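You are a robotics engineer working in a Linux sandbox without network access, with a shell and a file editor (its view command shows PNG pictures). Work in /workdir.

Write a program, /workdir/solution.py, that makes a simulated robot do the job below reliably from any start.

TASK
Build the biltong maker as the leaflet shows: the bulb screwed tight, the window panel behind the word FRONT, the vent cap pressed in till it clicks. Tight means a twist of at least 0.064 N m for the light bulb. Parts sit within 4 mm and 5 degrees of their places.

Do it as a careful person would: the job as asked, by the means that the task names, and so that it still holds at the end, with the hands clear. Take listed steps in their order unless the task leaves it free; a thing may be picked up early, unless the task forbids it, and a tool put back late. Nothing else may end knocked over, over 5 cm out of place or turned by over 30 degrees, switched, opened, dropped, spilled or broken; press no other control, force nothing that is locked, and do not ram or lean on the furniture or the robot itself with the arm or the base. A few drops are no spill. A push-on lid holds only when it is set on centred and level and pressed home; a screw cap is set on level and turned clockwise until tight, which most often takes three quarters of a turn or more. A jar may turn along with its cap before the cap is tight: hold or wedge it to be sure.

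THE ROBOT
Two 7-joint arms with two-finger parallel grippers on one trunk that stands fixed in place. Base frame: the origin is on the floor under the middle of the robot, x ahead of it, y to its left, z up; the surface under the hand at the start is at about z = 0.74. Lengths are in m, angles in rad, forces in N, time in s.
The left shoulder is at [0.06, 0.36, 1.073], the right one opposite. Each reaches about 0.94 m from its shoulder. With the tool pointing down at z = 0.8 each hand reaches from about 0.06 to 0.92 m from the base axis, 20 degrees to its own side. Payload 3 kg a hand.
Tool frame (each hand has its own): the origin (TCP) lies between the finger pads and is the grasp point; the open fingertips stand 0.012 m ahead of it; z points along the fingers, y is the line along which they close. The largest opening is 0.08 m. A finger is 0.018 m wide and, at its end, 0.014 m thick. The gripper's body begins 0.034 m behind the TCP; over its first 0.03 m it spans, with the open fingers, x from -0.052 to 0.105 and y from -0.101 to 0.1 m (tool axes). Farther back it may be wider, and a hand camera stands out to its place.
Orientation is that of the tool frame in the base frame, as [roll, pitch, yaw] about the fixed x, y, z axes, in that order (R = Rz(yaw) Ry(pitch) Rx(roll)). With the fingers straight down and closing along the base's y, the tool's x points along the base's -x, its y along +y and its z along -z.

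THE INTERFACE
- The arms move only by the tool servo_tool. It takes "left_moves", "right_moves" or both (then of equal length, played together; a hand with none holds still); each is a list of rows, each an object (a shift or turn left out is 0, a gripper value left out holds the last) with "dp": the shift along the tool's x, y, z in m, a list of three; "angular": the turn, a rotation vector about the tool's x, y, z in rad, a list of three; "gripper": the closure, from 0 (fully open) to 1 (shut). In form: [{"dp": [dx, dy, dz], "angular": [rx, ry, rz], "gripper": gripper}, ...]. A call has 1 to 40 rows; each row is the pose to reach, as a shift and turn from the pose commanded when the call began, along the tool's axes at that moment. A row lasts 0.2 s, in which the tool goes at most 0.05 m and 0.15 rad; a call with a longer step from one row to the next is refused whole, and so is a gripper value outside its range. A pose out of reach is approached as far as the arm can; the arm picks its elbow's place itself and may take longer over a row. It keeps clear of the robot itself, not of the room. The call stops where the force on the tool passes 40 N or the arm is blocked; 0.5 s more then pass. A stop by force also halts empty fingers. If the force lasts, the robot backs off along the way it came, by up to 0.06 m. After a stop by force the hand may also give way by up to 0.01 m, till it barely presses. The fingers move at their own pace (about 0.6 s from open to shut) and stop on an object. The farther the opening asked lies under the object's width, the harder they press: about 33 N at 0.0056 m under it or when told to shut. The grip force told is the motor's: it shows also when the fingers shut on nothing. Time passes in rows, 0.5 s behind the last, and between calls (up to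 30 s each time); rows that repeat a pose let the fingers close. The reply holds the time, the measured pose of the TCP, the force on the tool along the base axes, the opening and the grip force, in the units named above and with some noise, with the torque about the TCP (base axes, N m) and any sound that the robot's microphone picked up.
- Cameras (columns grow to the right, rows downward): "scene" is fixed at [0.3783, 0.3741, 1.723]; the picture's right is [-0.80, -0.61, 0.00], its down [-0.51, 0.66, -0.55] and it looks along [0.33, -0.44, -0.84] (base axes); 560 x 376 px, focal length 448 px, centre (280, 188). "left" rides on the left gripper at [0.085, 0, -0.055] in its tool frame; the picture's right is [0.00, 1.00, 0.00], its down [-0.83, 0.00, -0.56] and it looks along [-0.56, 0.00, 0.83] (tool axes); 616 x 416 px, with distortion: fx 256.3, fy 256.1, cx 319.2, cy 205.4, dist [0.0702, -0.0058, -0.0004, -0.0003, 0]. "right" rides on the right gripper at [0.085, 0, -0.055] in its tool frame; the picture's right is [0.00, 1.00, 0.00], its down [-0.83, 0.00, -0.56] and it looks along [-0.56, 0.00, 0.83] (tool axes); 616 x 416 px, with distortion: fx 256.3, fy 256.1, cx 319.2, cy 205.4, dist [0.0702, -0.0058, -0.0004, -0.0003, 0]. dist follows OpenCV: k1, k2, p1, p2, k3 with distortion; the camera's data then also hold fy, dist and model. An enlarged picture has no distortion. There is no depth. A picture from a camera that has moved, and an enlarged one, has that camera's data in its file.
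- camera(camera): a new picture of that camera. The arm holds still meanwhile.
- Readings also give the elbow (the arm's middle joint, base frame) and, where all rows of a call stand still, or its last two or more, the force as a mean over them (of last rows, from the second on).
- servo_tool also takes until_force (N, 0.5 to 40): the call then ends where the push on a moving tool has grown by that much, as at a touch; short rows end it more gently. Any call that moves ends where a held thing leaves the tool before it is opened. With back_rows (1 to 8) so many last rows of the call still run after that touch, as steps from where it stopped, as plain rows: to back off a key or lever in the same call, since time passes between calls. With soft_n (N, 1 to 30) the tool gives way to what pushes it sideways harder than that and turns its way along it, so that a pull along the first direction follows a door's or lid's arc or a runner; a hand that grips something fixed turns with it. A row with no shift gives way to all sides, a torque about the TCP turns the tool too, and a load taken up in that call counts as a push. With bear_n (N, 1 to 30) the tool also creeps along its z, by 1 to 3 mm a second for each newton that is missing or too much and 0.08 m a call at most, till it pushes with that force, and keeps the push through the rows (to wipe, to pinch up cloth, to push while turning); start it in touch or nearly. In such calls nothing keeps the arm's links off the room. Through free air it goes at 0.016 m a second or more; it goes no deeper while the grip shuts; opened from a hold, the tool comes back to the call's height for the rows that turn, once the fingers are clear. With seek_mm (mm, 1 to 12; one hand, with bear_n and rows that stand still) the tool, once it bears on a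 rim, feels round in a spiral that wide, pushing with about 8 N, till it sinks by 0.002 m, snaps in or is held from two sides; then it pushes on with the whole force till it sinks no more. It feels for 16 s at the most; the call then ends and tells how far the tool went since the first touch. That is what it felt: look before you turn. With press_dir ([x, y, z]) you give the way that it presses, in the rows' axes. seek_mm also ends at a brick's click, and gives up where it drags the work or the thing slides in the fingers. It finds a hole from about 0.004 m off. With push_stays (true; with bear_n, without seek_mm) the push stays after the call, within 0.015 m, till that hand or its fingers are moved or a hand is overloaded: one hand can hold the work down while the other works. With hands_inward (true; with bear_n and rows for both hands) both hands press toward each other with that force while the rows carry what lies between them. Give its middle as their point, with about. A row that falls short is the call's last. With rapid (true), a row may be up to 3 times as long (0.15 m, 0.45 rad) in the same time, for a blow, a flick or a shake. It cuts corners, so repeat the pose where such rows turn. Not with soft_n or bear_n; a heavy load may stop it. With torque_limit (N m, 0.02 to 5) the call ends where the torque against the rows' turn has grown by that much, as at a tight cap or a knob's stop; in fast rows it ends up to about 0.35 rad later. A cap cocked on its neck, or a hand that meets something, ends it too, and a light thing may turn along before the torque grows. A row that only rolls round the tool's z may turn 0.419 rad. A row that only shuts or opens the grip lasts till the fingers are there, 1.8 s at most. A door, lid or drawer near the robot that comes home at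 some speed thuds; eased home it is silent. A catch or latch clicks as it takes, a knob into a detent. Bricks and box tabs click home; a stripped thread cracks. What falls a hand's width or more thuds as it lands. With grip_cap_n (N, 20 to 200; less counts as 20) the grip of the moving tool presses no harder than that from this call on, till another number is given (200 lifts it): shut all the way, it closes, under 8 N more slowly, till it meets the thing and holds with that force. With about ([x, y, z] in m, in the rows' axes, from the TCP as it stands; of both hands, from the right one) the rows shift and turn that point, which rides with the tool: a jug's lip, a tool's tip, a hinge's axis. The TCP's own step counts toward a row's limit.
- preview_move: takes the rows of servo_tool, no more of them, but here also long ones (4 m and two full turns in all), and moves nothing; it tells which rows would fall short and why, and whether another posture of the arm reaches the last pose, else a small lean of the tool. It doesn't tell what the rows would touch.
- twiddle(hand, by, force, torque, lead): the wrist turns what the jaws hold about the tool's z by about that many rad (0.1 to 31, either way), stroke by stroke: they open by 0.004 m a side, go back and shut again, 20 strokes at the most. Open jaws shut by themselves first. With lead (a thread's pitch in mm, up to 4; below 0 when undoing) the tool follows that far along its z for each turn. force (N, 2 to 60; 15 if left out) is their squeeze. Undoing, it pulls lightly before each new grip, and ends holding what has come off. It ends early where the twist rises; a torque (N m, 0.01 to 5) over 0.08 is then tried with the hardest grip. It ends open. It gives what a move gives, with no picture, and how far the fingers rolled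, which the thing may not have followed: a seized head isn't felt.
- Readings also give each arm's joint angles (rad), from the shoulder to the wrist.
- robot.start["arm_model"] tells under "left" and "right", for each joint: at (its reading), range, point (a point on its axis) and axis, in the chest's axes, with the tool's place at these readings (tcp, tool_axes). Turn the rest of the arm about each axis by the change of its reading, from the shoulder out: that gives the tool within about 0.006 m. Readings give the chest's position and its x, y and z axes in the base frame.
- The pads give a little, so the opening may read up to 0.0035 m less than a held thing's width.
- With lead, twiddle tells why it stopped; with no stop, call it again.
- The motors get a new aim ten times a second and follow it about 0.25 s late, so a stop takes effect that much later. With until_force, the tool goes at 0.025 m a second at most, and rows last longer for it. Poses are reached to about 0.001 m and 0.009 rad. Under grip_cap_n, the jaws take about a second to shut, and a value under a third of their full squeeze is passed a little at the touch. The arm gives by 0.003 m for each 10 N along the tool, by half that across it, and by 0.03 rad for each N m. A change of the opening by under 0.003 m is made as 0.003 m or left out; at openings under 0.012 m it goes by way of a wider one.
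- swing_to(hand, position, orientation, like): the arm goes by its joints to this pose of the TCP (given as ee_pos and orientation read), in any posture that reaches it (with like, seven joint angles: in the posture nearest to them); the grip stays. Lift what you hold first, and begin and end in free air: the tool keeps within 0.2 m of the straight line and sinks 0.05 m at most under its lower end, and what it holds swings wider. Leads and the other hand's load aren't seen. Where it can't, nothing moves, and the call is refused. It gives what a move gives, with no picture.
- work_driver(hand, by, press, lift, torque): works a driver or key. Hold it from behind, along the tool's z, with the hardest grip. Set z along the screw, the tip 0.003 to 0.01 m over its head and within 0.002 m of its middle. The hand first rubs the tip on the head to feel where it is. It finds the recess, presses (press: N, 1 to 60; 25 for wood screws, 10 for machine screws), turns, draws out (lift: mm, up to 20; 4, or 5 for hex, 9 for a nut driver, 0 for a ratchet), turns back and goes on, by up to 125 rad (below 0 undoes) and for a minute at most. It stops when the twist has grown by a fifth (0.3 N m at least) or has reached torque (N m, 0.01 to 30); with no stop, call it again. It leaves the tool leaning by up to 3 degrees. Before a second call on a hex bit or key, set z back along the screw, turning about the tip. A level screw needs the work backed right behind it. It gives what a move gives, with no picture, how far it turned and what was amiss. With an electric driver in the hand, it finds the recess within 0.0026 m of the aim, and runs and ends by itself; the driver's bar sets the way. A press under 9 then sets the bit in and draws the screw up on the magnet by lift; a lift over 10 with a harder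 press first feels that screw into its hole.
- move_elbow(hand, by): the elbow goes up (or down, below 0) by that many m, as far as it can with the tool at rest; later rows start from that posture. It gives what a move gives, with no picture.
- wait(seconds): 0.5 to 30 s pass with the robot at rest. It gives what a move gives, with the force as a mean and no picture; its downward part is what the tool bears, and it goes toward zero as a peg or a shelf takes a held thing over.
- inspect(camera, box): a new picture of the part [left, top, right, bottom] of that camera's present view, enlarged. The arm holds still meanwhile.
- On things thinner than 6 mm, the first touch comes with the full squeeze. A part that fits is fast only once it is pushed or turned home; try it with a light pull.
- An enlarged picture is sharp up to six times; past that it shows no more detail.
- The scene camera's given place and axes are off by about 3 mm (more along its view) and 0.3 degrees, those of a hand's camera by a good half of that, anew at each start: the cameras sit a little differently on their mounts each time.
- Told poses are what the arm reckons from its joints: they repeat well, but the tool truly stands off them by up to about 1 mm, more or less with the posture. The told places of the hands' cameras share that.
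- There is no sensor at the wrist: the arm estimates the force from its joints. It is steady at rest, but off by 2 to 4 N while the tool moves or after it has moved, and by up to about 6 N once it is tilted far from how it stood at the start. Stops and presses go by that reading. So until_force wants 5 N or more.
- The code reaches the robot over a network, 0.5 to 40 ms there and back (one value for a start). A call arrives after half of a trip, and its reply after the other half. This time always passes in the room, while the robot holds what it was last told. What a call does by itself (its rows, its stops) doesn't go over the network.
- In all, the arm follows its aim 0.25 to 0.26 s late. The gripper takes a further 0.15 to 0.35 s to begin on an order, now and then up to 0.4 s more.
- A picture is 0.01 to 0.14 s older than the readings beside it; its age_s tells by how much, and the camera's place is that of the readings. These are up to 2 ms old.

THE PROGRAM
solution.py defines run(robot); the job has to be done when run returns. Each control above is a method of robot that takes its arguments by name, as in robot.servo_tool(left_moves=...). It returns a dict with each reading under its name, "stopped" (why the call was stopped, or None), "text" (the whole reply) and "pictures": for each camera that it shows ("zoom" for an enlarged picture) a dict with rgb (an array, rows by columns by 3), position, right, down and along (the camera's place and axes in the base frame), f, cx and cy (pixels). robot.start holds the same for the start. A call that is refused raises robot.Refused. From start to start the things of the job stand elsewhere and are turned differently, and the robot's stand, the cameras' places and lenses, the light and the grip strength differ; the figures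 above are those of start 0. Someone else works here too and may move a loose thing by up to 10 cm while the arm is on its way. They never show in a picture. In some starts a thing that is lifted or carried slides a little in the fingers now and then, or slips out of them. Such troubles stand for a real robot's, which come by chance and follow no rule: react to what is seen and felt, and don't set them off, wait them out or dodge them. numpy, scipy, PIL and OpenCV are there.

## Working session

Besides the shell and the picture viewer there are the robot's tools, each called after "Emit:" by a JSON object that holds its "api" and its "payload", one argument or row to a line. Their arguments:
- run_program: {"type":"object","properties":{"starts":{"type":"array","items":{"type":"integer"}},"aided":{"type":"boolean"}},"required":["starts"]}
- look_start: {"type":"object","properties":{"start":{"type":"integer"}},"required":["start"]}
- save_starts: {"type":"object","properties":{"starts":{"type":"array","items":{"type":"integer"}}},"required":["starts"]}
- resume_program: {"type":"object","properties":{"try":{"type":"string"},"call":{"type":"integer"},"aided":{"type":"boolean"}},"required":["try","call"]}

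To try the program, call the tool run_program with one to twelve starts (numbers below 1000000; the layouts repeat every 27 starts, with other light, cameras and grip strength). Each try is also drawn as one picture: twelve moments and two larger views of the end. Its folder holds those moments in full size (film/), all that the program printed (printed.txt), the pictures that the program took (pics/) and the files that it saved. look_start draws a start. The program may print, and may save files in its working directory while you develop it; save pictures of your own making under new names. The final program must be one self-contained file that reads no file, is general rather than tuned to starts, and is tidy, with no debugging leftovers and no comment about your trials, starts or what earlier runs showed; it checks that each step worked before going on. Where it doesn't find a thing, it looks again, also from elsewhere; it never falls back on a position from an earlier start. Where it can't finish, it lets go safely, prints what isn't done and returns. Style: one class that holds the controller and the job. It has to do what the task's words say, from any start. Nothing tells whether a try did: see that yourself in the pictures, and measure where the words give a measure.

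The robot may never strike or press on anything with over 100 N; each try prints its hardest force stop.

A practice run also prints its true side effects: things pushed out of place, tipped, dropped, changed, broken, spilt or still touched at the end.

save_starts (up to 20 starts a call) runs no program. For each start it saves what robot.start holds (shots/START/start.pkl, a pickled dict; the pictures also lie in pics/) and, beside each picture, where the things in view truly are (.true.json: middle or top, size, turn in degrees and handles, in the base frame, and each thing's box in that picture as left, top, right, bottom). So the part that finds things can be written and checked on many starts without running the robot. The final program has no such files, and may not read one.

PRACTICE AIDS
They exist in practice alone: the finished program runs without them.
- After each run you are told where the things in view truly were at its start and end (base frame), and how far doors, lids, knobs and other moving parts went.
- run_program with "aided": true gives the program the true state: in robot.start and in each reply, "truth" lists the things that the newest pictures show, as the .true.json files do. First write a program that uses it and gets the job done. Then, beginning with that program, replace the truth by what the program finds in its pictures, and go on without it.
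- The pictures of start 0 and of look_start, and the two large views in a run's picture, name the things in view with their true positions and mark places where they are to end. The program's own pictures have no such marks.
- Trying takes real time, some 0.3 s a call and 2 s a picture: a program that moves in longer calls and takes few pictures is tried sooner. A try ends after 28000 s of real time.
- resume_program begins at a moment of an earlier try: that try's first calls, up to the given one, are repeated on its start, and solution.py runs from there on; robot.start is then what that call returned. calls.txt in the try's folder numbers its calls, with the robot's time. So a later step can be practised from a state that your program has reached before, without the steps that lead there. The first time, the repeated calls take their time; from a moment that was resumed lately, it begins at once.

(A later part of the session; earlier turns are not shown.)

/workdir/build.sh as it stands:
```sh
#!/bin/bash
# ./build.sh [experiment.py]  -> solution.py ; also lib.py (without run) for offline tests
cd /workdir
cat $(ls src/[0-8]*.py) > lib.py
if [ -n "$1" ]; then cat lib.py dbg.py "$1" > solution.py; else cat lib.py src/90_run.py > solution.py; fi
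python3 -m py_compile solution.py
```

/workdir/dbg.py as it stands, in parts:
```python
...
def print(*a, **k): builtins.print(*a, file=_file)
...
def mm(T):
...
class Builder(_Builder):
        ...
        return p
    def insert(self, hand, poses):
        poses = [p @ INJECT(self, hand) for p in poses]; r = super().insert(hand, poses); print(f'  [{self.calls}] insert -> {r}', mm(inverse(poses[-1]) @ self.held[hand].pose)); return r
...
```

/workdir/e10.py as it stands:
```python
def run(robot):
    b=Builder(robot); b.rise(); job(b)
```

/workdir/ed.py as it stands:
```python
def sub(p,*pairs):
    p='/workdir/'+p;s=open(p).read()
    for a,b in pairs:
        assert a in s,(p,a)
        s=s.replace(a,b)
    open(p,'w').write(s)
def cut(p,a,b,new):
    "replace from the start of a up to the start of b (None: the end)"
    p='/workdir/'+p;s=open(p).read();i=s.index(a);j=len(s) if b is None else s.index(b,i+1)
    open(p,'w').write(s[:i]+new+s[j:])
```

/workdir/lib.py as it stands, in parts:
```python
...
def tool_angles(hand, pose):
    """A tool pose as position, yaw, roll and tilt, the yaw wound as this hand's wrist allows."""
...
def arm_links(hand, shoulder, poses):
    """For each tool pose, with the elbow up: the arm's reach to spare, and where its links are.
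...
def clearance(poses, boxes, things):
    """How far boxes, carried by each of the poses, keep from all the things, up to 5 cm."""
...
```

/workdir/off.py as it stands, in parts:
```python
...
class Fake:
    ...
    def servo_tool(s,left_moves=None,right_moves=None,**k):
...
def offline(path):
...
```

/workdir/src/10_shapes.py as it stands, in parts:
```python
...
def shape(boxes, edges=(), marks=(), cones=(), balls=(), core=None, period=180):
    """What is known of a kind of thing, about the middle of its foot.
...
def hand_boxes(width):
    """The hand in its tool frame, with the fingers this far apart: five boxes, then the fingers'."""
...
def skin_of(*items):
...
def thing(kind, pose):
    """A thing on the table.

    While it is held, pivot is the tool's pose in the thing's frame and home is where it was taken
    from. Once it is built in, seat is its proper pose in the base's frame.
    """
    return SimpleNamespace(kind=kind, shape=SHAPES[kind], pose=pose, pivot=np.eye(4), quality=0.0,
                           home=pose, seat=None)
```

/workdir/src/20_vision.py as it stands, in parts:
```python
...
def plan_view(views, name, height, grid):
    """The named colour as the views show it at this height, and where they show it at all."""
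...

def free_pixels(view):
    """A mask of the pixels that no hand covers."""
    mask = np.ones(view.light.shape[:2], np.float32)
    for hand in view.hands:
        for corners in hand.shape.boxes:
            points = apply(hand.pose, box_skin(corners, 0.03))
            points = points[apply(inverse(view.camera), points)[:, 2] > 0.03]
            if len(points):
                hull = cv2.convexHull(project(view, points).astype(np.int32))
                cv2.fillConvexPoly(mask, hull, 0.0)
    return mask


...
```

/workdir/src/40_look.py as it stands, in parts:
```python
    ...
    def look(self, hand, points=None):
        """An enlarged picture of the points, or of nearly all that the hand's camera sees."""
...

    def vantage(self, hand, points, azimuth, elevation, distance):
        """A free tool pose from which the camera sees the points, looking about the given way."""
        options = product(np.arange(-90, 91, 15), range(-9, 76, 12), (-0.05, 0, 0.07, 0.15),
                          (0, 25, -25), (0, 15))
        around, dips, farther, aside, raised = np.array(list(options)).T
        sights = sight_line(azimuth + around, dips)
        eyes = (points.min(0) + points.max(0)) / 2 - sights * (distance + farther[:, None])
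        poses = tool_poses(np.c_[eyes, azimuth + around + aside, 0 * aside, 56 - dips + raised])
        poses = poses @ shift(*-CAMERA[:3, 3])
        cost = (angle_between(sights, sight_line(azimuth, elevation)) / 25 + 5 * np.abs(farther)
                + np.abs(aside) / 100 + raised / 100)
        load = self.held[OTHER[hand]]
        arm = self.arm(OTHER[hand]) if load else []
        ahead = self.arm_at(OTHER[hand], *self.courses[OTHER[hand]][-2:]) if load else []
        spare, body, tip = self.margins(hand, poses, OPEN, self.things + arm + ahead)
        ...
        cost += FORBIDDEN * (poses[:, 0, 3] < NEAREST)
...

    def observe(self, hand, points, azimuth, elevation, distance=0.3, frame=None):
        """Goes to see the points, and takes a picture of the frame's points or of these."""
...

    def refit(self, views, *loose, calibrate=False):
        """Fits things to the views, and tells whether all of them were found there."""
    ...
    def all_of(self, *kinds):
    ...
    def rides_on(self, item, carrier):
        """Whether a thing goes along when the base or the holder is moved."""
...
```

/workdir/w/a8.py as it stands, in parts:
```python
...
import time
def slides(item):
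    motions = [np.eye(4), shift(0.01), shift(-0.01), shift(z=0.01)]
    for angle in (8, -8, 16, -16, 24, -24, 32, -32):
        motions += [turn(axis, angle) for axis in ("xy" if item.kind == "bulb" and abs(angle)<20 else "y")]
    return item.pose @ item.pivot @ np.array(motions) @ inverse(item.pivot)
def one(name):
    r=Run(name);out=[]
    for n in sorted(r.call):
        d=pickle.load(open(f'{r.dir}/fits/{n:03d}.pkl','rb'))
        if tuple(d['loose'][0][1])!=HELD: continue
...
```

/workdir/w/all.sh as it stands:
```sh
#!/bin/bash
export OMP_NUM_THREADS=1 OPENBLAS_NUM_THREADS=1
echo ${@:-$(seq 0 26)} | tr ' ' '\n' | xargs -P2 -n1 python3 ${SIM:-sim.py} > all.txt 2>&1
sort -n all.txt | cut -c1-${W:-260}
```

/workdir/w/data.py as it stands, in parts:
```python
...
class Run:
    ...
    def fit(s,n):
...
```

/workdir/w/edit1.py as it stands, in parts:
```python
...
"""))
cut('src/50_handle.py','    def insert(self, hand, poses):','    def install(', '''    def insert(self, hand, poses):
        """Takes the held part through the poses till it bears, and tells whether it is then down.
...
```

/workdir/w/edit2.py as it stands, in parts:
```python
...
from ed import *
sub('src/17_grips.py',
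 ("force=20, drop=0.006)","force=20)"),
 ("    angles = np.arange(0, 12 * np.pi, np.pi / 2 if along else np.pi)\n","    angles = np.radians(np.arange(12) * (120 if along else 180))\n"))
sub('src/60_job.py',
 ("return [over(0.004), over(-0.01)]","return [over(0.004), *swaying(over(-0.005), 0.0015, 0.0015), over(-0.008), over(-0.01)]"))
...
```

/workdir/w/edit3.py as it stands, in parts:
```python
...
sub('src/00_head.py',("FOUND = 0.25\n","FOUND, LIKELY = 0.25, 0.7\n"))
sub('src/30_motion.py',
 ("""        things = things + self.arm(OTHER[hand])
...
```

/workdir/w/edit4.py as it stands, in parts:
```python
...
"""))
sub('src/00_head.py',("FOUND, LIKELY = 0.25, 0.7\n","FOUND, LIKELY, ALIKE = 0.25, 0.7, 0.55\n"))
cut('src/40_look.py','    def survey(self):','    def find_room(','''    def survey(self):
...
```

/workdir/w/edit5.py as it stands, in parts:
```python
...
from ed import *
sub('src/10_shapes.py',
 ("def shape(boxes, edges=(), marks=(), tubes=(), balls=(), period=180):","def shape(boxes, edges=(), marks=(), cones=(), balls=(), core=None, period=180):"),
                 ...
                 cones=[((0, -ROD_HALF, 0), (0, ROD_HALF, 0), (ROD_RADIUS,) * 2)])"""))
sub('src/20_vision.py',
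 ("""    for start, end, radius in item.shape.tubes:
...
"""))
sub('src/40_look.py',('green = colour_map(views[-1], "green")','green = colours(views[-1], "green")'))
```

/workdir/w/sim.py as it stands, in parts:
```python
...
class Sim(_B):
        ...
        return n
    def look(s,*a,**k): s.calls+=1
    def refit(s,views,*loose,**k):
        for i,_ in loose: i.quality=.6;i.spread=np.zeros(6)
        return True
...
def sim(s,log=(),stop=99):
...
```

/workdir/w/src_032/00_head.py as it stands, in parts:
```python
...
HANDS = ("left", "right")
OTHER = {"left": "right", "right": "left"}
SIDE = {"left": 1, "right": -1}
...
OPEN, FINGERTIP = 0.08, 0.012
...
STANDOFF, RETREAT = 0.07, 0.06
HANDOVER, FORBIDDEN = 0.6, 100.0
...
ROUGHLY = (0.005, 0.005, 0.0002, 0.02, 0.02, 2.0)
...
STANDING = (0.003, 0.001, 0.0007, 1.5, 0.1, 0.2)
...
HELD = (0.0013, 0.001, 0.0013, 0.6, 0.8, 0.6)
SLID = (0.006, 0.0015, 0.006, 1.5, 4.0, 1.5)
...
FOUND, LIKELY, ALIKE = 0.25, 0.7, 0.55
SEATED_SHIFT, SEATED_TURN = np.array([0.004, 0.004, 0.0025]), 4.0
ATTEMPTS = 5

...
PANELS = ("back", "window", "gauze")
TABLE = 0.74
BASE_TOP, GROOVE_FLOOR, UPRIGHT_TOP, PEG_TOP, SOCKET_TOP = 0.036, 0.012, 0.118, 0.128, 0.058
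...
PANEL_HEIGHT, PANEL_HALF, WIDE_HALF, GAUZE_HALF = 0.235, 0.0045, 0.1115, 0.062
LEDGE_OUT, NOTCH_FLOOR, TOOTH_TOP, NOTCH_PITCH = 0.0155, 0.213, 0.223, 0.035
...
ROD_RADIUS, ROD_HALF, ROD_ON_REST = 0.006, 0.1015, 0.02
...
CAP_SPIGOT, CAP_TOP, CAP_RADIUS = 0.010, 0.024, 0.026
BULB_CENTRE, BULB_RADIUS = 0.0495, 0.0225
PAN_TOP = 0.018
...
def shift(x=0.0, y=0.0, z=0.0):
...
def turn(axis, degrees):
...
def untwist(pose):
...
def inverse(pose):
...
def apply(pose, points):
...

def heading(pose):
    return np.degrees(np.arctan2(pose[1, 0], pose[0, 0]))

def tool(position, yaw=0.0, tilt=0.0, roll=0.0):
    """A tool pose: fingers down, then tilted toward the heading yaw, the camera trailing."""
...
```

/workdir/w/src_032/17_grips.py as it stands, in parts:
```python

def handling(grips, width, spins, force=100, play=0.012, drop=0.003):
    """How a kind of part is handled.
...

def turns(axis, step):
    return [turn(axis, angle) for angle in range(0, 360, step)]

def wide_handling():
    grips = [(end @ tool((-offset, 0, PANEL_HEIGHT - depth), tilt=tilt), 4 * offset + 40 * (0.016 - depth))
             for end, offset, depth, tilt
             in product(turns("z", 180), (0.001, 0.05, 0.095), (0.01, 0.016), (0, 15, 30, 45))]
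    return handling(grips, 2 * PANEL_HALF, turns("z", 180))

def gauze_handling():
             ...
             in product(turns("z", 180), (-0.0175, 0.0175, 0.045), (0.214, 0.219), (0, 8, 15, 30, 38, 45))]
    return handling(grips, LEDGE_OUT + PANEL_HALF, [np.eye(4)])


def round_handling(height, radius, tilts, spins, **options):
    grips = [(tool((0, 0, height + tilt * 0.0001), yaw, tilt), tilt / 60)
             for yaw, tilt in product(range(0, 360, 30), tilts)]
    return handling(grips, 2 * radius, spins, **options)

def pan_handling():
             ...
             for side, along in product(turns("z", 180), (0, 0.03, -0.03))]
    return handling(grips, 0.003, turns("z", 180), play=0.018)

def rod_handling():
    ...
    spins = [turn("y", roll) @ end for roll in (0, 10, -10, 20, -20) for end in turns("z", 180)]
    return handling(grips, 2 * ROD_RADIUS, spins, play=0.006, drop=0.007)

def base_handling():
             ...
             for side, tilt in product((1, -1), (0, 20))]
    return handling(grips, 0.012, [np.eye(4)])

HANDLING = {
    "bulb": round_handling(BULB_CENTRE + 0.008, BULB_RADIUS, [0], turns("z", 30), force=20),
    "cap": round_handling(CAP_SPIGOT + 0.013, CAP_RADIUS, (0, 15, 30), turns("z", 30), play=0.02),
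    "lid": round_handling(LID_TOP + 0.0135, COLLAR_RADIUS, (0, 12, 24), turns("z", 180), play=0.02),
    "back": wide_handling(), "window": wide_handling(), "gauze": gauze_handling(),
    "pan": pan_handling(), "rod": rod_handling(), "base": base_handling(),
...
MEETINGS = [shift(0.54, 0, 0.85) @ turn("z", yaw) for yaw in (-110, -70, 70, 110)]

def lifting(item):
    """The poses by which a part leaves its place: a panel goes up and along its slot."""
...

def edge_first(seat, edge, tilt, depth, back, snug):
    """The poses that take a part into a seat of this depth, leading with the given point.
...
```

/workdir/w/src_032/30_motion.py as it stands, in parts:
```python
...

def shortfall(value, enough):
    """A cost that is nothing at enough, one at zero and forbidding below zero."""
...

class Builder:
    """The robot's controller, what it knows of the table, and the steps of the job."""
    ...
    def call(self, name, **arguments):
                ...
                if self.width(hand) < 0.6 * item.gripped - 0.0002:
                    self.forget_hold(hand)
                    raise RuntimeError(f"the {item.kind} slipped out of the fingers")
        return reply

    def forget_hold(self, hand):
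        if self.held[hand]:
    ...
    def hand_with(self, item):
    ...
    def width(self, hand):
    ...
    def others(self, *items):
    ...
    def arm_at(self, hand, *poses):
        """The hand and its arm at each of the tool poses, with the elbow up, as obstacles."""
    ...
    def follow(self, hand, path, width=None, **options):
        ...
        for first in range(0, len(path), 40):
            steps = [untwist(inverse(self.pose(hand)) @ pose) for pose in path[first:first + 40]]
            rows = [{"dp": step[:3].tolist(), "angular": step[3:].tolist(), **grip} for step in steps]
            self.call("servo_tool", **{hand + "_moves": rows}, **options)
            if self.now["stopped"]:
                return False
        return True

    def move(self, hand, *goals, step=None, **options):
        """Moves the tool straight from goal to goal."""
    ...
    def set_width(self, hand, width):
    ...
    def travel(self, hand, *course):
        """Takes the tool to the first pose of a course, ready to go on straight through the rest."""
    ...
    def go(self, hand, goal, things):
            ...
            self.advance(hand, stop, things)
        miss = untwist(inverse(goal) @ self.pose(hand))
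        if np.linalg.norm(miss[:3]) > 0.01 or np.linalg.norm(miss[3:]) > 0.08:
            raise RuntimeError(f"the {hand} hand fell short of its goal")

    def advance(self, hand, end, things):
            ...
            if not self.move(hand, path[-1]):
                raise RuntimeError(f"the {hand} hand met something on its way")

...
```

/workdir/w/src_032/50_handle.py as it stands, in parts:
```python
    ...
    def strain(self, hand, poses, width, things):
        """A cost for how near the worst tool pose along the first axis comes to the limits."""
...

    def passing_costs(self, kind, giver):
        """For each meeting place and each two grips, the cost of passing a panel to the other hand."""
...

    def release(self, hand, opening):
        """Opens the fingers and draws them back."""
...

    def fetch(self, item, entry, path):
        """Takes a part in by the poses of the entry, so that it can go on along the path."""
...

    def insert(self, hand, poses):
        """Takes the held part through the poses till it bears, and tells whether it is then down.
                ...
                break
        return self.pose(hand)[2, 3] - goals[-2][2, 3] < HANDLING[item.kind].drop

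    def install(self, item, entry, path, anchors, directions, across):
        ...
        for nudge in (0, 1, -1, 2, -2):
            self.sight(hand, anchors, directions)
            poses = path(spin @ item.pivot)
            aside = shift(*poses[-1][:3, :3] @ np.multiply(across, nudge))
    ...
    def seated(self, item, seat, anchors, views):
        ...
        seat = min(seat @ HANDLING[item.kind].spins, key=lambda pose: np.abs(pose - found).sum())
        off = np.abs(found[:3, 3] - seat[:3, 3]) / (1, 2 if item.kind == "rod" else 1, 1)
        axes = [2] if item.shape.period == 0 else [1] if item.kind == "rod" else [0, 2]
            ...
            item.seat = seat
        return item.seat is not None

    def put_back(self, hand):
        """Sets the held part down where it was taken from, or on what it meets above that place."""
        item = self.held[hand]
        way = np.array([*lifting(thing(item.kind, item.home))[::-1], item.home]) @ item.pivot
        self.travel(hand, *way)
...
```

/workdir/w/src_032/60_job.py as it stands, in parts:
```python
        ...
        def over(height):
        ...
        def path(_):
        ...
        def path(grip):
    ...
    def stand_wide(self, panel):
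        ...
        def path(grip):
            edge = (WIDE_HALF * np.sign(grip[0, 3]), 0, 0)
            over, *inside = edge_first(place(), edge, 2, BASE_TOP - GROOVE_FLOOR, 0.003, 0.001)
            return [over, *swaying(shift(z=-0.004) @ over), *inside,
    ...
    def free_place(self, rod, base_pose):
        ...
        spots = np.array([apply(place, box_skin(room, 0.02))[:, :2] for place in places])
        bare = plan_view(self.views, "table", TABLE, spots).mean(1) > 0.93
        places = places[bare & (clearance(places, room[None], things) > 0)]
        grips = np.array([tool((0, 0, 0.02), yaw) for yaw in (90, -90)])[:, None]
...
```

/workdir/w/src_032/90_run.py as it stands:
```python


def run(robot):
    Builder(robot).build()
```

```bash
cd /workdir && python3 - <<'EOF'
import glob,re,collections,numpy as np
D=collections.defaultdict(list)
for f in sorted(glob.glob('runs/03[12]_start*/log.txt')):
    kind=None;stop=''
    for l in open(f):
        m=re.match(r'PLAN (\w+)',l)
        if m: kind=m[1]
        m=re.match(r'\s*\[(\d+)\] servo_tool.*STOP=stopped',l)
        if m: stop=m[1]
        m=re.match(r'\s*\[(\d+)\] insert -> (\w+) \[(.*?)\]',l)
        if m: D[kind].append(m[3].split()[2]+('s' if stop==m[1] else '')+('' if m[2]=='True' else '!'))
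for k,v in D.items(): print(k,' '.join(v))
EOF
grep -h "twiddle" runs/032_start7[23]/log.txt | cut -c1-330
```

```text
rod -2.3 -2.7 -2.9 -2. -2.2 -1.3 -2.3 -0.5 0.1 -0.2 -2.1 -3.1 -0.5 -0.9s -1.1 -2.9 -0.3 0.2s 0.6s 0.3s -2.7 4.s! 5.1s! -0.7 -0.5 -0.3 0.2s -2.7 -1. 6.8s! 3.5s! 8.6s! -0.9 -0.2 -0.3s 8.2s! -0.3 -1.8 -3. 0.4 0.1s 1.1s -2.8 -3.3 -3.3 -2.9 -2.3 -1. -0.4 -0.4 -2.9 -2.4 -3.2 -1. -0.1 -0.1s -2.3 -2.6 -0.4 -0.9 -0.4 -0.7 -2.5 -2.6 0.1s -0.6 0.4 -2.9 -3. -3.6 -2.8 -2.4 -2.1 -2.4 -2.3 -2.6 -0.3 -0. 0.1
bulb 3.5s! 5.2s! -0.2 0.5 -0.5 -0.s -0.9 -0.4s -0.5 -0.2 -0.4 -0.9s -0.8 -0.4s -0.9s -1.1s 4.2s! 10.8s! 10.s! 10.6s! 11.2s! 9.8s! 9.8s! 6.s! -4. -1.2s -0.6
pan 1.3s 0.8s -0.4 11.2s! -0.3s -0.8 11.1s! 5.3s! 2.5s 0.6s 0.3s -1. 0.1 -0.6 -0.2s -0.2s -0.8 -2.2
back 29.1s! 28.5s! -0.2 0.1s -1.1 -0. -0.2s 0.7s 0.s 0.6s -0.9s -0.s 0.1s 0.7s 27.8s! 21.4s! 27.8s! 27.8s! 28.4s! 0.4s -0.4s
window 18.4s! -0.4 -0.9 -1.5 -1.s -1.4 -0.1s -0.9 -0.6 -0.5s 0.3s -0.3 -0.8 -0.4 -0.1s
gauze -2. 22.7s! -2.1 0.4 -0.6 -0.1 0.3s -0.3s 1.1s -2.8 0.4 -0.1s 24.3s! -0.7 25.6s! 0.5 0.7s -1.1 0.5s 26.2s! 31.2s! -1.9 -0.1s 0.6s 0.1s 0.7s 0.2 0.3 0.2 0.8s 0.1s 0.s 1.s 0.7s
lid -2.4 -0.8 -1.6 0.6s 4.s! 6.9s! -0.8 -0.7 2.7s -1.2 -1.5 -1.2 -0.9 -0.9
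cap -1.8 -2.9 -3.6 -3.3 -3.8 -2.6 -2.9 -3.3 -3.2 -3.6 -2.4
   [75] twiddle right: STOP=None F=[1.3, -0.2, 1.5] w=0.065 ['fingers rolled: 17.279', 'strokes: 7']
   [76] twiddle right: STOP=the twist at the wrist rose to the torque asked for F=[-0.1, 0.4, -0.5] w=0.0654 ['fingers rolled: 1.623', 'strokes: 3', 'stopped: the twist at the wrist rose to the torque asked for']
   [60] twiddle left: STOP=the twist at the wrist rose to the torque asked for F=[-1.2, 0.7, -0.6] w=0.0657 ['fingers rolled: 18.605', 'strokes: 8', 'stopped: the twist at the wrist rose to the torque asked for']
```

```bash
cd /workdir && cat > w/edit6.py <<'EOF'
import sys; sys.path.insert(0,'/workdir')
from ed import *
# constants
sub('src/00_head.py',
 ('SEATED_SHIFT, SEATED_TURN = np.array([0.004, 0.004, 0.0025]), 4.0\n', 'SEATED_ASIDE, SEATED_ABOVE, SEATED_BELOW = 0.008, 0.0045, 0.007\nMOST_SKEW = 7.0\n'),
 ('def heading(pose):', '''def distance(pose, other):
    """How far two poses are apart, in millimetres and degrees together."""
    step = untwist(inverse(pose) @ other)
    return np.linalg.norm(np.r_[1000 * step[:3], np.degrees(step[3:])])


def shortfall(value, enough):
    """A cost that is nothing at enough, one at zero and forbidding below zero."""
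    return np.clip(1 - value / enough, 0, None) ** 2 + FORBIDDEN * (value < 0)


def heading(pose):'''))
cut('src/30_motion.py','def shortfall(','class Builder','')
sub('src/30_motion.py',
 ('''            if self.now["stopped"]:
                return False
        return True
''','''            if self.now["stopped"] or distance(self.pose(hand), part[-1]) > 10:
                return False
        return True
'''),
 ('''            steps = [untwist(inverse(self.pose(hand)) @ pose) for pose in path[first:first + 40]]
''','''            part = path[first:first + 40]
            steps = [untwist(inverse(self.pose(hand)) @ pose) for pose in part]
'''),
 ('''        miss = untwist(inverse(goal) @ self.pose(hand))
        if np.linalg.norm(miss[:3]) > 0.01 or np.linalg.norm(miss[3:]) > 0.08:
            raise RuntimeError(f"the {hand} hand fell short of its goal")
''',''),
 ('hand met something on its way','hand was stopped on its way'))
# grips
cut('src/17_grips.py','def handling(','def turns(','''def handling(kind, grips, width, spins, force=100, play=0.012, bearing=(-0.006, 0.003)):
    """How a kind of part is handled.

    grips are tool poses in the part's frame, each with a cost; the camera may be on either side.
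    width is the part's width between the pads, and play how much wider the fingers open for it.
    spins are the motions after which the part fits its seat as before, and bearing is the range of
    heights over its seat in which it counts as down.
    """
    poses = np.array([pose @ turn("z", side) for pose, _ in grips for side in (0, 180)])
    costs = np.array([cost + extra for _, cost in grips for extra in (0, 0.02)])
    costs += shortfall(clearance(poses, hand_boxes(OPEN)[:5], [thing(kind, np.eye(4))]), 0.008)
    return SimpleNamespace(grips=poses[costs < FORBIDDEN], costs=costs[costs < FORBIDDEN], width=width,
                           opening=width + play, spins=np.array(spins), force=force, bearing=bearing)


''')
sub('src/17_grips.py',
 ('''def wide_handling():
    grips = [(end @ tool((-offset, 0, PANEL_HEIGHT - depth), tilt=tilt), 4 * offset + 40 * (0.016 - depth))
''','''def wide_handling(kind):
    """The farther from its middle a wide panel is held, the more it creeps round between the pads."""
    grips = [(end @ tool((-offset, 0, PANEL_HEIGHT - depth), tilt=tilt), 80 * offset ** 2 + 40 * (0.016 - depth))
'''),
 ('(0.001, 0.05, 0.095), (0.01','(0.001, 0.05, 0.075, 0.095), (0.01'),
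 ('handling(grips, 2 * PANEL_HALF','handling(kind, grips, 2 * PANEL_HALF'),
 ('handling(grips, LEDGE_OUT','handling("gauze", grips, LEDGE_OUT'),
 ('def round_handling(height','def round_handling(kind, height'),
 ('handling(grips, 2 * radius','handling(kind, grips, 2 * radius'),
 ('handling(grips, 0.003','handling("pan", grips, 0.003'),
 ('handling(grips, 2 * ROD_RADIUS, spins, play=0.006, drop=0.007)','handling("rod", grips, 2 * ROD_RADIUS, spins, play=0.006, bearing=(-0.006, 0.007))'),
 ('handling(grips, 0.012','handling("base", grips, 0.012'),
 ('round_handling(BULB_CENTRE + 0.008, BULB_RADIUS, [0], turns("z", 30), force=20)','round_handling("bulb", BULB_GRIP, BULB_RADIUS, [0], turns("z", 30), force=20,\n                           bearing=(-0.0025, 0.003))'),
 ('round_handling(CAP_S','round_handling("cap", CAP_S'),('round_handling(LID_T','round_handling("lid", LID_T'),
 ('"back": wide_handling(), "window": wide_handling()','"back": wide_handling("back"), "window": wide_handling("window")'))
sub('src/00_head.py',('BULB_CENTRE, BULB_RADIUS = 0.0495, 0.0225','BULB_CENTRE, BULB_RADIUS, BULB_GRIP = 0.0495, 0.0225, 0.0575'))
cut('src/17_grips.py','def lifting(','def edge_first(','''def slides(item):
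    """Poses to which a held part may have slid; a ball may also roll between the pads."""
    motions = [np.eye(4), shift(0.01), shift(-0.01), shift(z=0.01)]
    motions += [turn(axis, way * angle) for angle in (8, 16, 24, 32) for way in (1, -1)
                for axis in ("xy" if item.shape.balls else "y")]
    return item.pose @ item.pivot @ np.array(motions) @ inverse(item.pivot)


''')
sub('src/10_shapes.py',('''    While it is held, pivot is the tool's pose in the thing's frame and home is where it was taken
    from. Once it is built in, seat is its proper pose in the base's frame.''','''    While it is held, pivot is the tool's pose in the thing's frame, grip is what that was at first,
    and home is where it was taken from. Once built in, seat is its proper pose in the base's frame.'''),
 ('pivot=np.eye(4), quality=0.0,\n                           home=pose, seat=None)','pivot=np.eye(4), quality=0.0,\n                           grip=None, home=pose, seat=None)'))
# handling
cut('src/50_handle.py','    def passing_costs(','    def release(','''    def passing_costs(self, lefts, rights):
        """For each meeting place and each grip of each hand, the cost of both holding a panel there."""
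        key = lefts.tobytes(), rights.tobytes()
        if key not in self.passes:
            costs = []
            for meeting in MEETINGS:
                limbs = self.limbs("right", meeting @ rights)
                gaps = np.array([np.min([clearance(places, boxes, self.arm_at("left", pose))
                                         for places, boxes in limbs], 0) for pose in meeting @ lefts])
                left, right = (shortfall(arm_links(hand, self.shoulders[hand], meeting @ grips)[0], 0.04)
                               for hand, grips in zip(HANDS, (lefts, rights)))
                costs.append(left[:, None] + right + shortfall(gaps - 0.005, 0.02))
            self.passes[key] = np.array(costs)
        return self.passes[key]

    def lifting(self, item):
        """The poses by which a part leaves its place: in the holder, a panel goes along its slot."""
        if not any(self.rides_on(item, holder) for holder in self.all_of("holder")):
            return np.array([shift(z=0.05) @ item.pose])
        back = -0.07 * np.sign(item.pose[0, 0])
        return item.pose @ np.array([shift(z=0.04), shift(back, 0, PANEL_HEIGHT + 0.015)])

    def plan(self, item, way, things):
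        """The best way to get a part through the poses of the way, the last one being its seat.

        It gives the cost, the hand and grip that take the part, the hand and grip that place it,
        and the spin with which it goes into the seat.
        """
        how = HANDLING[item.kind]
        grips = how.grips
        taken = np.concatenate([[item.pose @ grips @ shift(z=-STANDOFF), item.pose @ grips],
                                self.lifting(item)[:, None] @ grips])
        placed = np.array(way)[:, None, None] @ how.spins[:, None] @ grips
        placed = np.concatenate([placed, placed[-1:] @ shift(z=-RETREAT / 2)])
        take = {hand: self.strain(hand, taken, how.opening, things) for hand in HANDS}
        if self.hand_with(item):
            take = {hand: np.full(len(grips), np.inf) for hand in HANDS}
            take[self.hand_with(item)][np.abs(grips - item.grip).sum((1, 2)).argmin()] = 0
        place = {hand: self.strain(hand, placed, how.opening, things) for hand in HANDS}
        plans = []
        for giver, taker in (*zip(HANDS, HANDS), *OTHER.items()):
            if giver == taker:
                link = np.where(np.eye(len(grips)), 0, np.inf)[None]
            elif item.kind in PANELS and min(plan.cost for plan in plans) > HANDOVER:
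                both = self.passing_costs(grips, grips)
                link = HANDOVER + how.costs + (both if giver == "left" else both.transpose(0, 2, 1))
            else:
                break
            total = (how.costs + take[giver])[:, None] + link + place[taker].min(0)
            meeting, first, second = np.unravel_index(total.argmin(), total.shape)
            plans.append(SimpleNamespace(
                cost=total.min(), giver=giver, first=grips[first], meeting=MEETINGS[meeting], hand=taker,
                grip=grips[second], spin=how.spins[place[taker][:, second].argmin()]))
        return min(plans, key=lambda plan: plan.cost)

    def spot(self, hand, item, sigma):
        """Tells whether the hand's camera shows the part about where it should be, and fits it."""
        return self.refit([self.look(hand, skin_of(item))], (item, sigma))

    def grasp(self, hand, item, grip, sigma):
        """Goes to the part, looks where exactly it is, and shuts the fingers on it."""
        how = HANDLING[item.kind]
        onward = [] if self.held[OTHER[hand]] else self.lifting(item) @ grip
        self.travel(hand, item.pose @ grip @ shift(z=-STANDOFF), item.pose @ grip, *onward)
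        if not self.spot(hand, item, sigma):
            raise RuntimeError(f"the {item.kind} is not where it was seen")
        self.set_width(hand, how.opening)
        goal = item.pose @ grip
        there = (self.move(hand, goal @ shift(z=-0.035), step=0.012, until_force=15)
                 and self.move(hand, goal, step=0.005, until_force=10)
                 and self.spot(hand, item, sigma) and distance(goal, item.pose @ grip) < MOST_SKEW)
        if there:
            self.call("servo_tool", **{hand + "_moves": [{"gripper": 1}] * 3}, grip_cap_n=how.force)
        if not there or abs(self.width(hand) - how.width + 0.001) > min(0.004, how.width / 2):
            self.release(hand, how.opening)
            raise RuntimeError(f"the fingers didn't get round the {item.kind}")
        if not self.hand_with(item):
            item.home = goal @ inverse(grip)
        item.gripped, item.grip, item.pivot = self.width(hand), grip, grip
        self.held = {hand: item, OTHER[hand]: None}

''')
cut('src/50_handle.py','    def fetch(','    def insert(','''    def pass_on(self, item, meeting, grip):
        """Hands a panel to the other hand, which takes it with this grip."""
        giver = self.hand_with(item)
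        self.travel(giver, meeting @ item.pivot, meeting @ item.pivot)
        self.grasp(OTHER[giver], item, grip, SLID)
        self.release(giver, HANDLING[item.kind].opening + 0.02)

    def give_up_grip(self, item):
        """Ends a grip in which a part has slid: a panel is passed on, any other part put back."""
        giver, how = self.hand_with(item), HANDLING[item.kind]
        if item.kind in PANELS:
            pair = [item.pivot[None] if hand == giver else how.grips for hand in HANDS]
            costs = self.passing_costs(*pair).reshape(len(MEETINGS), -1) + how.costs
            meeting, grip = np.unravel_index(costs.argmin(), costs.shape)
            self.pass_on(item, MEETINGS[meeting], how.grips[grip])
        else:
            self.put_back(giver)

    def fetch(self, item, entry, path):
        """Takes a part in by the poses of the entry, so that it can go on along the path."""
        plan = self.plan(item, entry + path, self.others(item))
        if plan.cost >= FORBIDDEN:
            raise RuntimeError(f"there is no way to get the {item.kind} to its place")
        if not self.hand_with(item):
            self.grasp(plan.giver, item, plan.first, STANDING if item.kind in PANELS else ROUGHLY)
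            for pose, step in zip(self.lifting(item), (0.006, 0.016)):
                self.move(plan.giver, pose @ item.pivot, step=step)
        if plan.hand != plan.giver:
            self.pass_on(item, plan.meeting, plan.grip)
        course = np.array(entry + path[-1:]) @ plan.spin @ item.pivot
        self.travel(plan.hand, *course, course[-1] @ shift(z=-RETREAT))
        self.move(plan.hand, *course[:-1], step=0.012)
        return plan.hand, plan.spin

    def sight(self, hand, anchors, directions):
        """Looks at the held part and at what it goes into, with both cameras, and fits them.

        It tells whether the part is still held about as it was taken.
        """
        item, side = self.held[hand], SIDE[hand]
        parts = [item, *(anchor for anchor, _ in anchors)]
        away = 0.2 + np.ptp(item.shape.skin[:, 2]) * 0.6
        views = [self.look(hand)]
        views += [self.observe(OTHER[hand], skin_of(item), side * azimuth, elevation, away,
                               skin_of(*parts)) for azimuth, elevation in directions]
        self.refit(views, (item, HELD), *anchors)
        best = item
        for pose in slides(item):
            slid = thing(item.kind, pose)
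            slid.pivot = item.pivot
            fit(views, [(slid, SLID)], self.others(item), self.mounts)
            best = slid if slid.quality > best.quality + 0.07 else best
        if best is not item:
            item.pose, item.pivot = best.pose, inverse(best.pose) @ self.pose(hand)
            self.refit(views, (item, HELD), *anchors)
        if max(anchor.quality for anchor, _ in anchors) < FOUND:
            raise RuntimeError(f"the {item.kind}'s seat is not where it should be")
        return item.quality > FOUND and distance(item.pivot, item.grip) < MOST_SKEW

''')
sub('src/50_handle.py',
 ('''        return self.pose(hand)[2, 3] - goals[-2][2, 3] < HANDLING[item.kind].drop
''','''        low, high = HANDLING[item.kind].bearing
        return low < self.pose(hand)[2, 3] - goals[-2][2, 3] < high
'''),
 ('''            self.sight(hand, anchors, directions)
''','''            if not self.sight(hand, anchors, directions):
                self.give_up_grip(item)
                raise RuntimeError(f"the {item.kind} has slid in the fingers")
'''),
 ('*lifting(thing(','*self.lifting(thing('))
cut('src/50_handle.py','        off = np.abs(found','        return item.seat is not None','''        foot = item.shape.skin[item.shape.skin[:, 2] == item.shape.skin[:, 2].min()]
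        rise = (apply(found, foot) - apply(seat, foot))[:, 2]
        aside = np.linalg.norm((found - seat)[:2, 3])
        if item.quality > FOUND and aside < SEATED_ASIDE and -SEATED_BELOW < rise.min() < rise.max() < SEATED_ABOVE:
            item.seat = seat
''')
sub('src/50_handle.py',('-SEATED_BELOW < rise.min() < rise.max() <','-SEATED_BELOW < rise.min() <= rise.max() <'))
sub('src/60_job.py',
 ('''        self.forget_hold(hand)
        tight''','''        self.forget_hold(hand)
        self.set_width(hand, HANDLING["bulb"].opening)
        yaw = tool_angles(hand, self.pose(hand))[3]
        self.move(hand, tool(over(BULB_GRIP - 0.01)[:3, 3], yaw), step=0.003)
        tight'''),
 ('edge_first(place(), edge, 2, BASE_TOP - GROOVE_FLOOR, 0.003, 0.001)','edge_first(place(), edge, 4, BASE_TOP - GROOVE_FLOOR, 0.008, 0.002)'),
 ('''        bare = plan_view(self.views, "table", TABLE, spots).mean(1) > 0.93
        places = places[bare & (''','''        places = places[bare_table(self.views, spots).all(1) & ('''))
sub('src/20_vision.py',('def free_pixels(view):','''def bare_table(views, spots, step=0.005):
    """Which of the spots the views show as table; small marks and gleams on it don't count."""
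    low, high = spots.min((0, 1)) - 0.03, spots.max((0, 1)) + 0.03
    grid = np.dstack(np.meshgrid(*map(np.arange, low, high, (step, step)), indexing="ij"))
    table = (plan_view(views, "table", TABLE, grid) > 0.5).astype(np.uint8)
    table = cv2.morphologyEx(table, cv2.MORPH_CLOSE, np.ones((5, 5), np.uint8))
    cells = np.round((spots - low) / step).astype(int)
    return table[cells[..., 0], cells[..., 1]] > 0


def free_pixels(view):'''))
sub('src/40_look.py',('elevation, distance)','elevation, away)'),('(distance + farther','(away + farther'),('distance=0.3, frame','away=0.3, frame'))
EOF
python3 w/edit6.py && ./build.sh e10.py && grep -n "distance" src/*.py | cut -c1-150
cat > w/a9.py <<'EOF'
"bare-table map"
from data import *
ims=[]
for name in sys.argv[1:]:
    b=offline(f'/workdir/runs/{name}/s0.pkl') if os.path.exists(f'/workdir/runs/{name}/s0.pkl') else offline(f'/workdir/runs/{name}/fail1.pkl')
    r=Run(name);V=r.fit(1)[0][6:]
    for v in V: v.camera=v.tool@b.mounts[v.hand]@v.lens
    g=np.dstack(np.meshgrid(np.arange(.35,1.1,.005),np.arange(-.8,.7,.005),indexing='ij'))
    raw=plan_view(V,'table',TABLE,g);m=bare_table(V,g)
    ims.append(np.hstack([raw,m])[::-1,::-1])
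cv2.imwrite('a.png',cv2.resize((np.vstack(ims)*255).astype('u1'),None,fx=2,fy=2,interpolation=0))
EOF
cd w && python3 a9.py 032_start70 032_start64 032_start66
```

```text
src/00_head.py:117:def distance(pose, other):
src/30_motion.py:111:            if self.now["stopped"] or distance(self.pose(hand), part[-1]) > 10:
src/50_handle.py:81:                 and self.spot(hand, item, sigma) and distance(goal, item.pose @ grip) < MOST_SKEW)
src/50_handle.py:155:        return item.quality > FOUND and distance(item.pivot, item.grip) < MOST_SKEW
src/60_job.py:107:        rods, goal = self.rods_by_distance(), self.work_place()
src/60_job.py:116:    def rods_by_distance(self):
src/70_steps.py:9:        for rod in self.rods_by_distance():
src/70_steps.py:19:            yield partial(self.hang_rod, notch=notch), self.rods_by_distance()[0]
```

View /workdir/w/a.png

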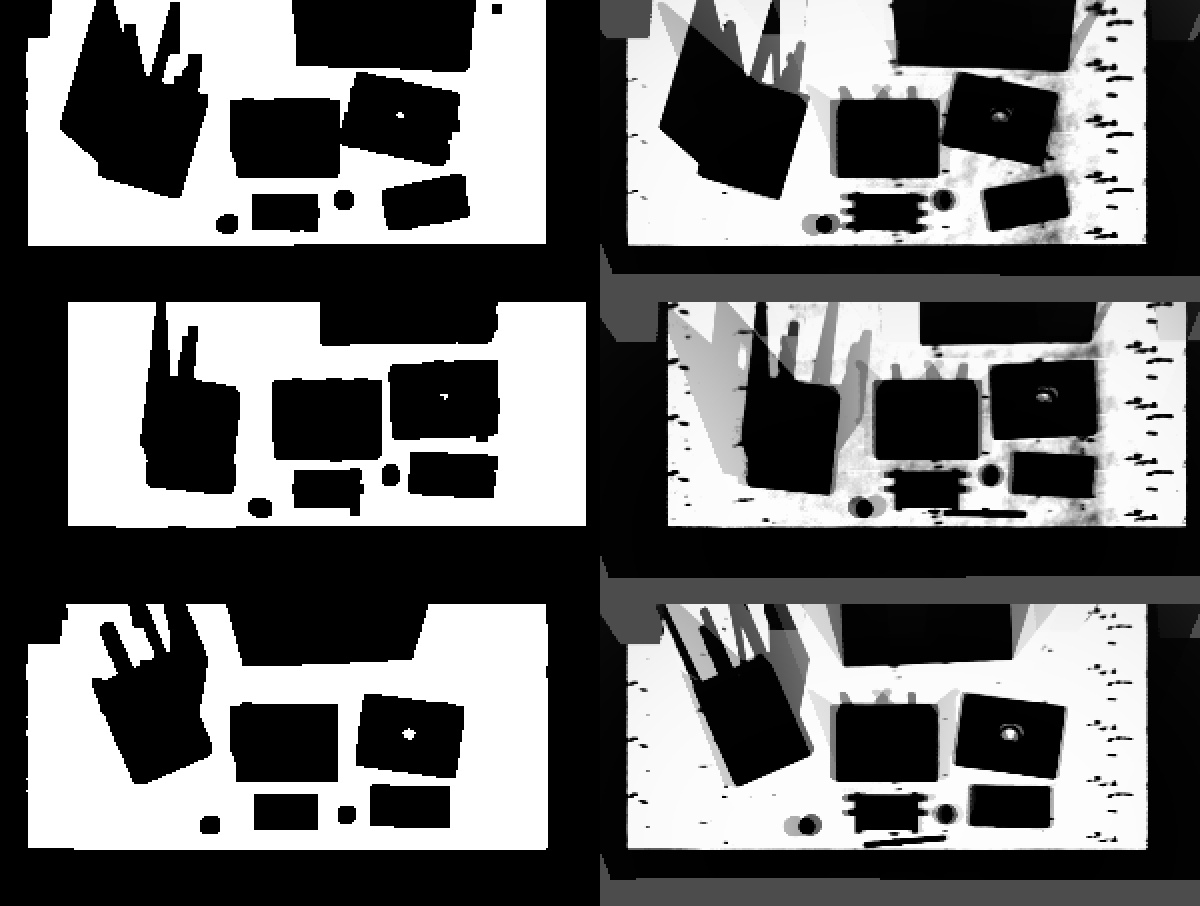

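```bash
cd /workdir/w && cat dry.py | head -50; timeout 575 ./all.sh
```

```text
"plans all steps on the true layouts, moving nothing"
from refit import *
MISS={1:(.745,.03),10:(.795,-.12),11:(.795,.03),12:(.745,-.02),22:(.695,.03),24:(.695,-.12)}
def world(s,cls=None):
    T={}
    for f in glob.glob(f'/workdir/shots/{s}/pics/*.true.json'):
        for t in json.load(open(f))['things']: T[(t['name'],tuple(t['centre']))]=t
    g=lambda n:sorted([t for k,t in T.items() if k[0]==n],key=lambda t:t['centre'][1])
    st=pickle.load(open(f'/workdir/shots/{s}/start.pkl','rb'));b=(cls or Builder)(Fake(st));b.calls=0
    P=lambda t,z,dy=90:shift(*t['centre'][:2],z)@turn('z',wrap(t['yaw']+dy,180))
    bx,by=MISS.get(s) or g('grooved base')[0]['centre'][:2]
    b.base=thing('base',shift(bx,by,TABLE));b.things=[b.base]
    for n,k,z in(('vented lid','lid',0),('drip pan','pan',0),('light bulb','bulb',.004),('vent cap','cap',0)):
        b.things.append(thing(k,P(g(n)[0],TABLE+z)))
    rest=P(g('rod rest')[0],TABLE) if g('rod rest') else shift(bx-.168,by,TABLE)
    b.things.append(thing('rest',rest));rods=[thing('rod',P(t,t['centre'][2])) for t in g('hanging rod')]
    for x in(0,-.035,.035):
        p=rest@shift(x,0,ROD_ON_REST)
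        if len(rods)<3 and all(np.linalg.norm(r.pose[:3,3]-p[:3,3])>.01 for r in rods): rods.append(thing('rod',p))
    b.things+=rods
    H=P(g('back panel')[0],TABLE,0)@shift(0,-0.078-0.0035,0);h=thing('holder',H);b.things.append(h)
    for i,k in enumerate(('gauze','window','gauze','back')): b.things.append(thing(k,H@shift(0,SLOT_PITCH*(i-1.5),SLOT_FLOOR)@turn('x',-1.7)))
    b.room.append(obstacle(np.eye(4),box((-1,2),(by+.645,2),(0,2)),*[box((bx+.18+l,2),(by-.5,by),(0,TABLE+z)) for l,z in((0,.1),(.02,.2),(.04,.28))]))
    b.room.append(obstacle(b.all_of('bulb')[0].pose,*disc_boxes(0.02,(-0.004,0.02))))
    b.views=(bx,by);b.base_start=b.base.pose;return b
def plan_view(views,name,h,grid):
    bx,by=views
    return ((grid[...,0]>bx-.257)&(np.abs(grid[...,1]-by)<.655))*1.
import off;off.plan_view=plan_view
 0 [ 0.695 -0.12 ] FAIL 6 bulb the bulb doesn't go into its seat calls 94 swings 0 t 172 cpu 12 {} []
 1 [0.745 0.03 ] FAIL 6 bulb the bulb doesn't go into its seat calls 81 swings 2 t 143 cpu 11 {} []
 2 [ 0.695 -0.12 ] FAIL 6 bulb the bulb doesn't go into its seat calls 99 swings 3 t 177 cpu 30 {} []
 3 [ 0.695 -0.12 ] FAIL 6 bulb the bulb doesn't go into its seat calls 79 swings 0 t 143 cpu 10 {} []
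 4 [ 0.719 -0.07 ] FAIL 6 bulb the bulb doesn't go into its seat calls 93 swings 0 t 169 cpu 12 {} []
 5 [ 0.695 -0.12 ] FAIL 6 bulb the bulb doesn't go into its seat calls 82 swings 0 t 150 cpu 16 {} []
 6 [0.769 0.03 ] FAIL 6 bulb the bulb doesn't go into its seat calls 129 swings 3 t 221 cpu 15 {} []
 7 [ 0.775 -0.07 ] FAIL 6 bulb the bulb doesn't go into its seat calls 111 swings 3 t 192 cpu 12 {} []
 8 [ 0.695 -0.02 ] FAIL 6 bulb the bulb doesn't go into its seat calls 82 swings 0 t 140 cpu 10 {} []
 9 [ 0.781 -0.07 ] FAIL 6 bulb the bulb doesn't go into its seat calls 109 swings 0 t 188 cpu 12 {} []
10 [ 0.767 -0.12 ] FAIL 6 bulb the bulb doesn't go into its seat calls 108 swings 0 t 187 cpu 13 {} []
11 [0.765 0.03 ] FAIL 6 bulb the bulb doesn't go into its seat calls 115 swings 6 t 197 cpu 13 {} []
12 [ 0.745 -0.02 ] FAIL 6 bulb the bulb doesn't go into its seat calls 95 swings 0 t 169 cpu 11 {} []
13 [ 0.745 -0.07 ] FAIL 6 bulb the bulb doesn't go into its seat calls 95 swings 0 t 172 cpu 11 {} []
14 [ 0.719 -0.02 ] FAIL 6 bulb the bulb doesn't go into its seat calls 93 swings 0 t 157 cpu 10 {} []
15 [ 0.767 -0.12 ] FAIL 6 bulb the bulb doesn't go into its seat calls 125 swings 0 t 218 cpu 14 {} []
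16 [ 0.745 -0.02 ] FAIL 6 bulb the bulb doesn't go into its seat calls 95 swings 0 t 170 cpu 11 {} []
17 [0.695 0.03 ] FAIL 6 bulb the bulb doesn't go into its seat calls 97 swings 1 t 172 cpu 25 {} []
18 [ 0.745 -0.07 ] FAIL 6 bulb the bulb doesn't go into its seat calls 95 swings 0 t 172 cpu 11 {} []
19 [ 0.695 -0.02 ] FAIL 6 bulb the bulb doesn't go into its seat calls 83 swings 1 t 146 cpu 12 {} []
20 [ 0.695 -0.02 ] FAIL 6 bulb the bulb doesn't go into its seat calls 99 swings 0 t 169 cpu 27 {} []
21 [ 0.745 -0.02 ] FAIL 6 bulb the bulb doesn't go into its seat calls 79 swings 0 t 144 cpu 10 {} []
22 [0.695 0.03 ] FAIL 6 bulb the bulb doesn't go into its seat calls 101 swings 3 t 172 cpu 25 {} []
23 [ 0.745 -0.02 ] FAIL 6 bulb the bulb doesn't go into its seat calls 79 swings 0 t 145 cpu 9 {} []
24 [ 0.695 -0.12 ] FAIL 6 bulb the bulb doesn't go into its seat calls 82 swings 2 t 148 cpu 10 {} []
25 [ 0.745 -0.02 ] FAIL 6 bulb the bulb doesn't go into its seat calls 95 swings 0 t 171 cpu 11 {} []
26 [ 0.745 -0.12 ] FAIL 6 bulb the bulb doesn't go into its seat calls 82 swings 3 t 149 cpu 10 {} []
```

```bash
cd /workdir/w && python3 - <<'EOF'
import sys; sys.path.insert(0,'/workdir')
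from ed import *
sub('w/sim.py',("    def look(s,*a,**k): s.calls+=1\n","    def look(s,*a,**k): s.calls+=1\n    def insert(s,*a): super().insert(*a);return True\n"))
EOF
timeout 578 ./all.sh
```

```text
 0 [ 0.695 -0.12 ] ok calls 340 swings 13 t 656 cpu 38 {} []
 1 [0.745 0.03 ] ok calls 307 swings 17 t 602 cpu 33 {} []
 2 [ 0.695 -0.12 ] ok calls 346 swings 14 t 669 cpu 59 {} []
 3 [ 0.695 -0.12 ] ok calls 323 swings 15 t 628 cpu 36 {} []
 4 [ 0.719 -0.07 ] ok calls 336 swings 13 t 659 cpu 39 {} []
 5 [ 0.695 -0.12 ] ok calls 317 swings 13 t 608 cpu 45 {} []
 6 [0.769 0.03 ] ok calls 359 swings 23 t 695 cpu 43 {} []
 7 [ 0.775 -0.07 ] ok calls 359 swings 15 t 688 cpu 41 {} []
 8 [ 0.695 -0.02 ] ok calls 305 swings 11 t 589 cpu 34 {} []
 9 [ 0.781 -0.07 ] ok calls 368 swings 17 t 696 cpu 39 {} []
10 [ 0.767 -0.12 ] ok calls 372 swings 22 t 692 cpu 40 {} []
11 [0.765 0.03 ] ok calls 343 swings 21 t 670 cpu 36 {} []
12 [ 0.745 -0.02 ] ok calls 338 swings 16 t 673 cpu 36 {} []
13 [ 0.745 -0.07 ] ok calls 340 swings 9 t 658 cpu 34 {} []
14 [ 0.719 -0.02 ] ok calls 323 swings 19 t 610 cpu 32 {} []
15 [ 0.767 -0.12 ] ok calls 390 swings 17 t 749 cpu 37 {} []
16 [ 0.745 -0.02 ] ok calls 317 swings 8 t 628 cpu 32 {} []
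17 [0.695 0.03 ] ok calls 316 swings 9 t 620 cpu 39 {} []
18 [ 0.745 -0.07 ] ok calls 335 swings 4 t 661 cpu 32 {} []
19 [ 0.695 -0.02 ] ok calls 309 swings 15 t 601 cpu 32 {} []
20 [ 0.695 -0.02 ] ok calls 327 swings 18 t 630 cpu 48 {} []
21 [ 0.745 -0.02 ] ok calls 326 swings 21 t 653 cpu 33 {} []
22 [0.695 0.03 ] ok calls 329 swings 17 t 649 cpu 45 {} []
23 [ 0.745 -0.02 ] ok calls 329 swings 13 t 643 cpu 33 {} []
24 [ 0.695 -0.12 ] ok calls 324 swings 18 t 628 cpu 34 {} []
25 [ 0.745 -0.02 ] ok calls 317 swings 7 t 637 cpu 35 {} []
26 [ 0.745 -0.12 ] ok calls 353 swings 21 t 674 cpu 39 {} []
```

```bash
cd /workdir && python3 - <<'EOF'
from ed import *
sub('dbg.py',("    def insert(self, hand, poses):","""    def grasp(self, hand, item, grip, sigma):
        super().grasp(hand, item, grip, sigma); print(f'  [{self.calls}] GRIP {item.kind} w {self.width(hand)} f {self.now[hand + "_finger_force"]}')
    def sight(self, hand, *a):
        ok = super().sight(hand, *a); it = self.held[hand]; print(f'  [{self.calls}] SIGHT {it.kind} {ok} q {it.quality:.2f} slid', mm(inverse(it.pivot) @ it.grip)); return ok
    def insert(self, hand, poses):"""))
EOF
./build.sh e10.py; rm -rf w/src_034; cp -r src w/src_034
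```

```text
(no output)
```

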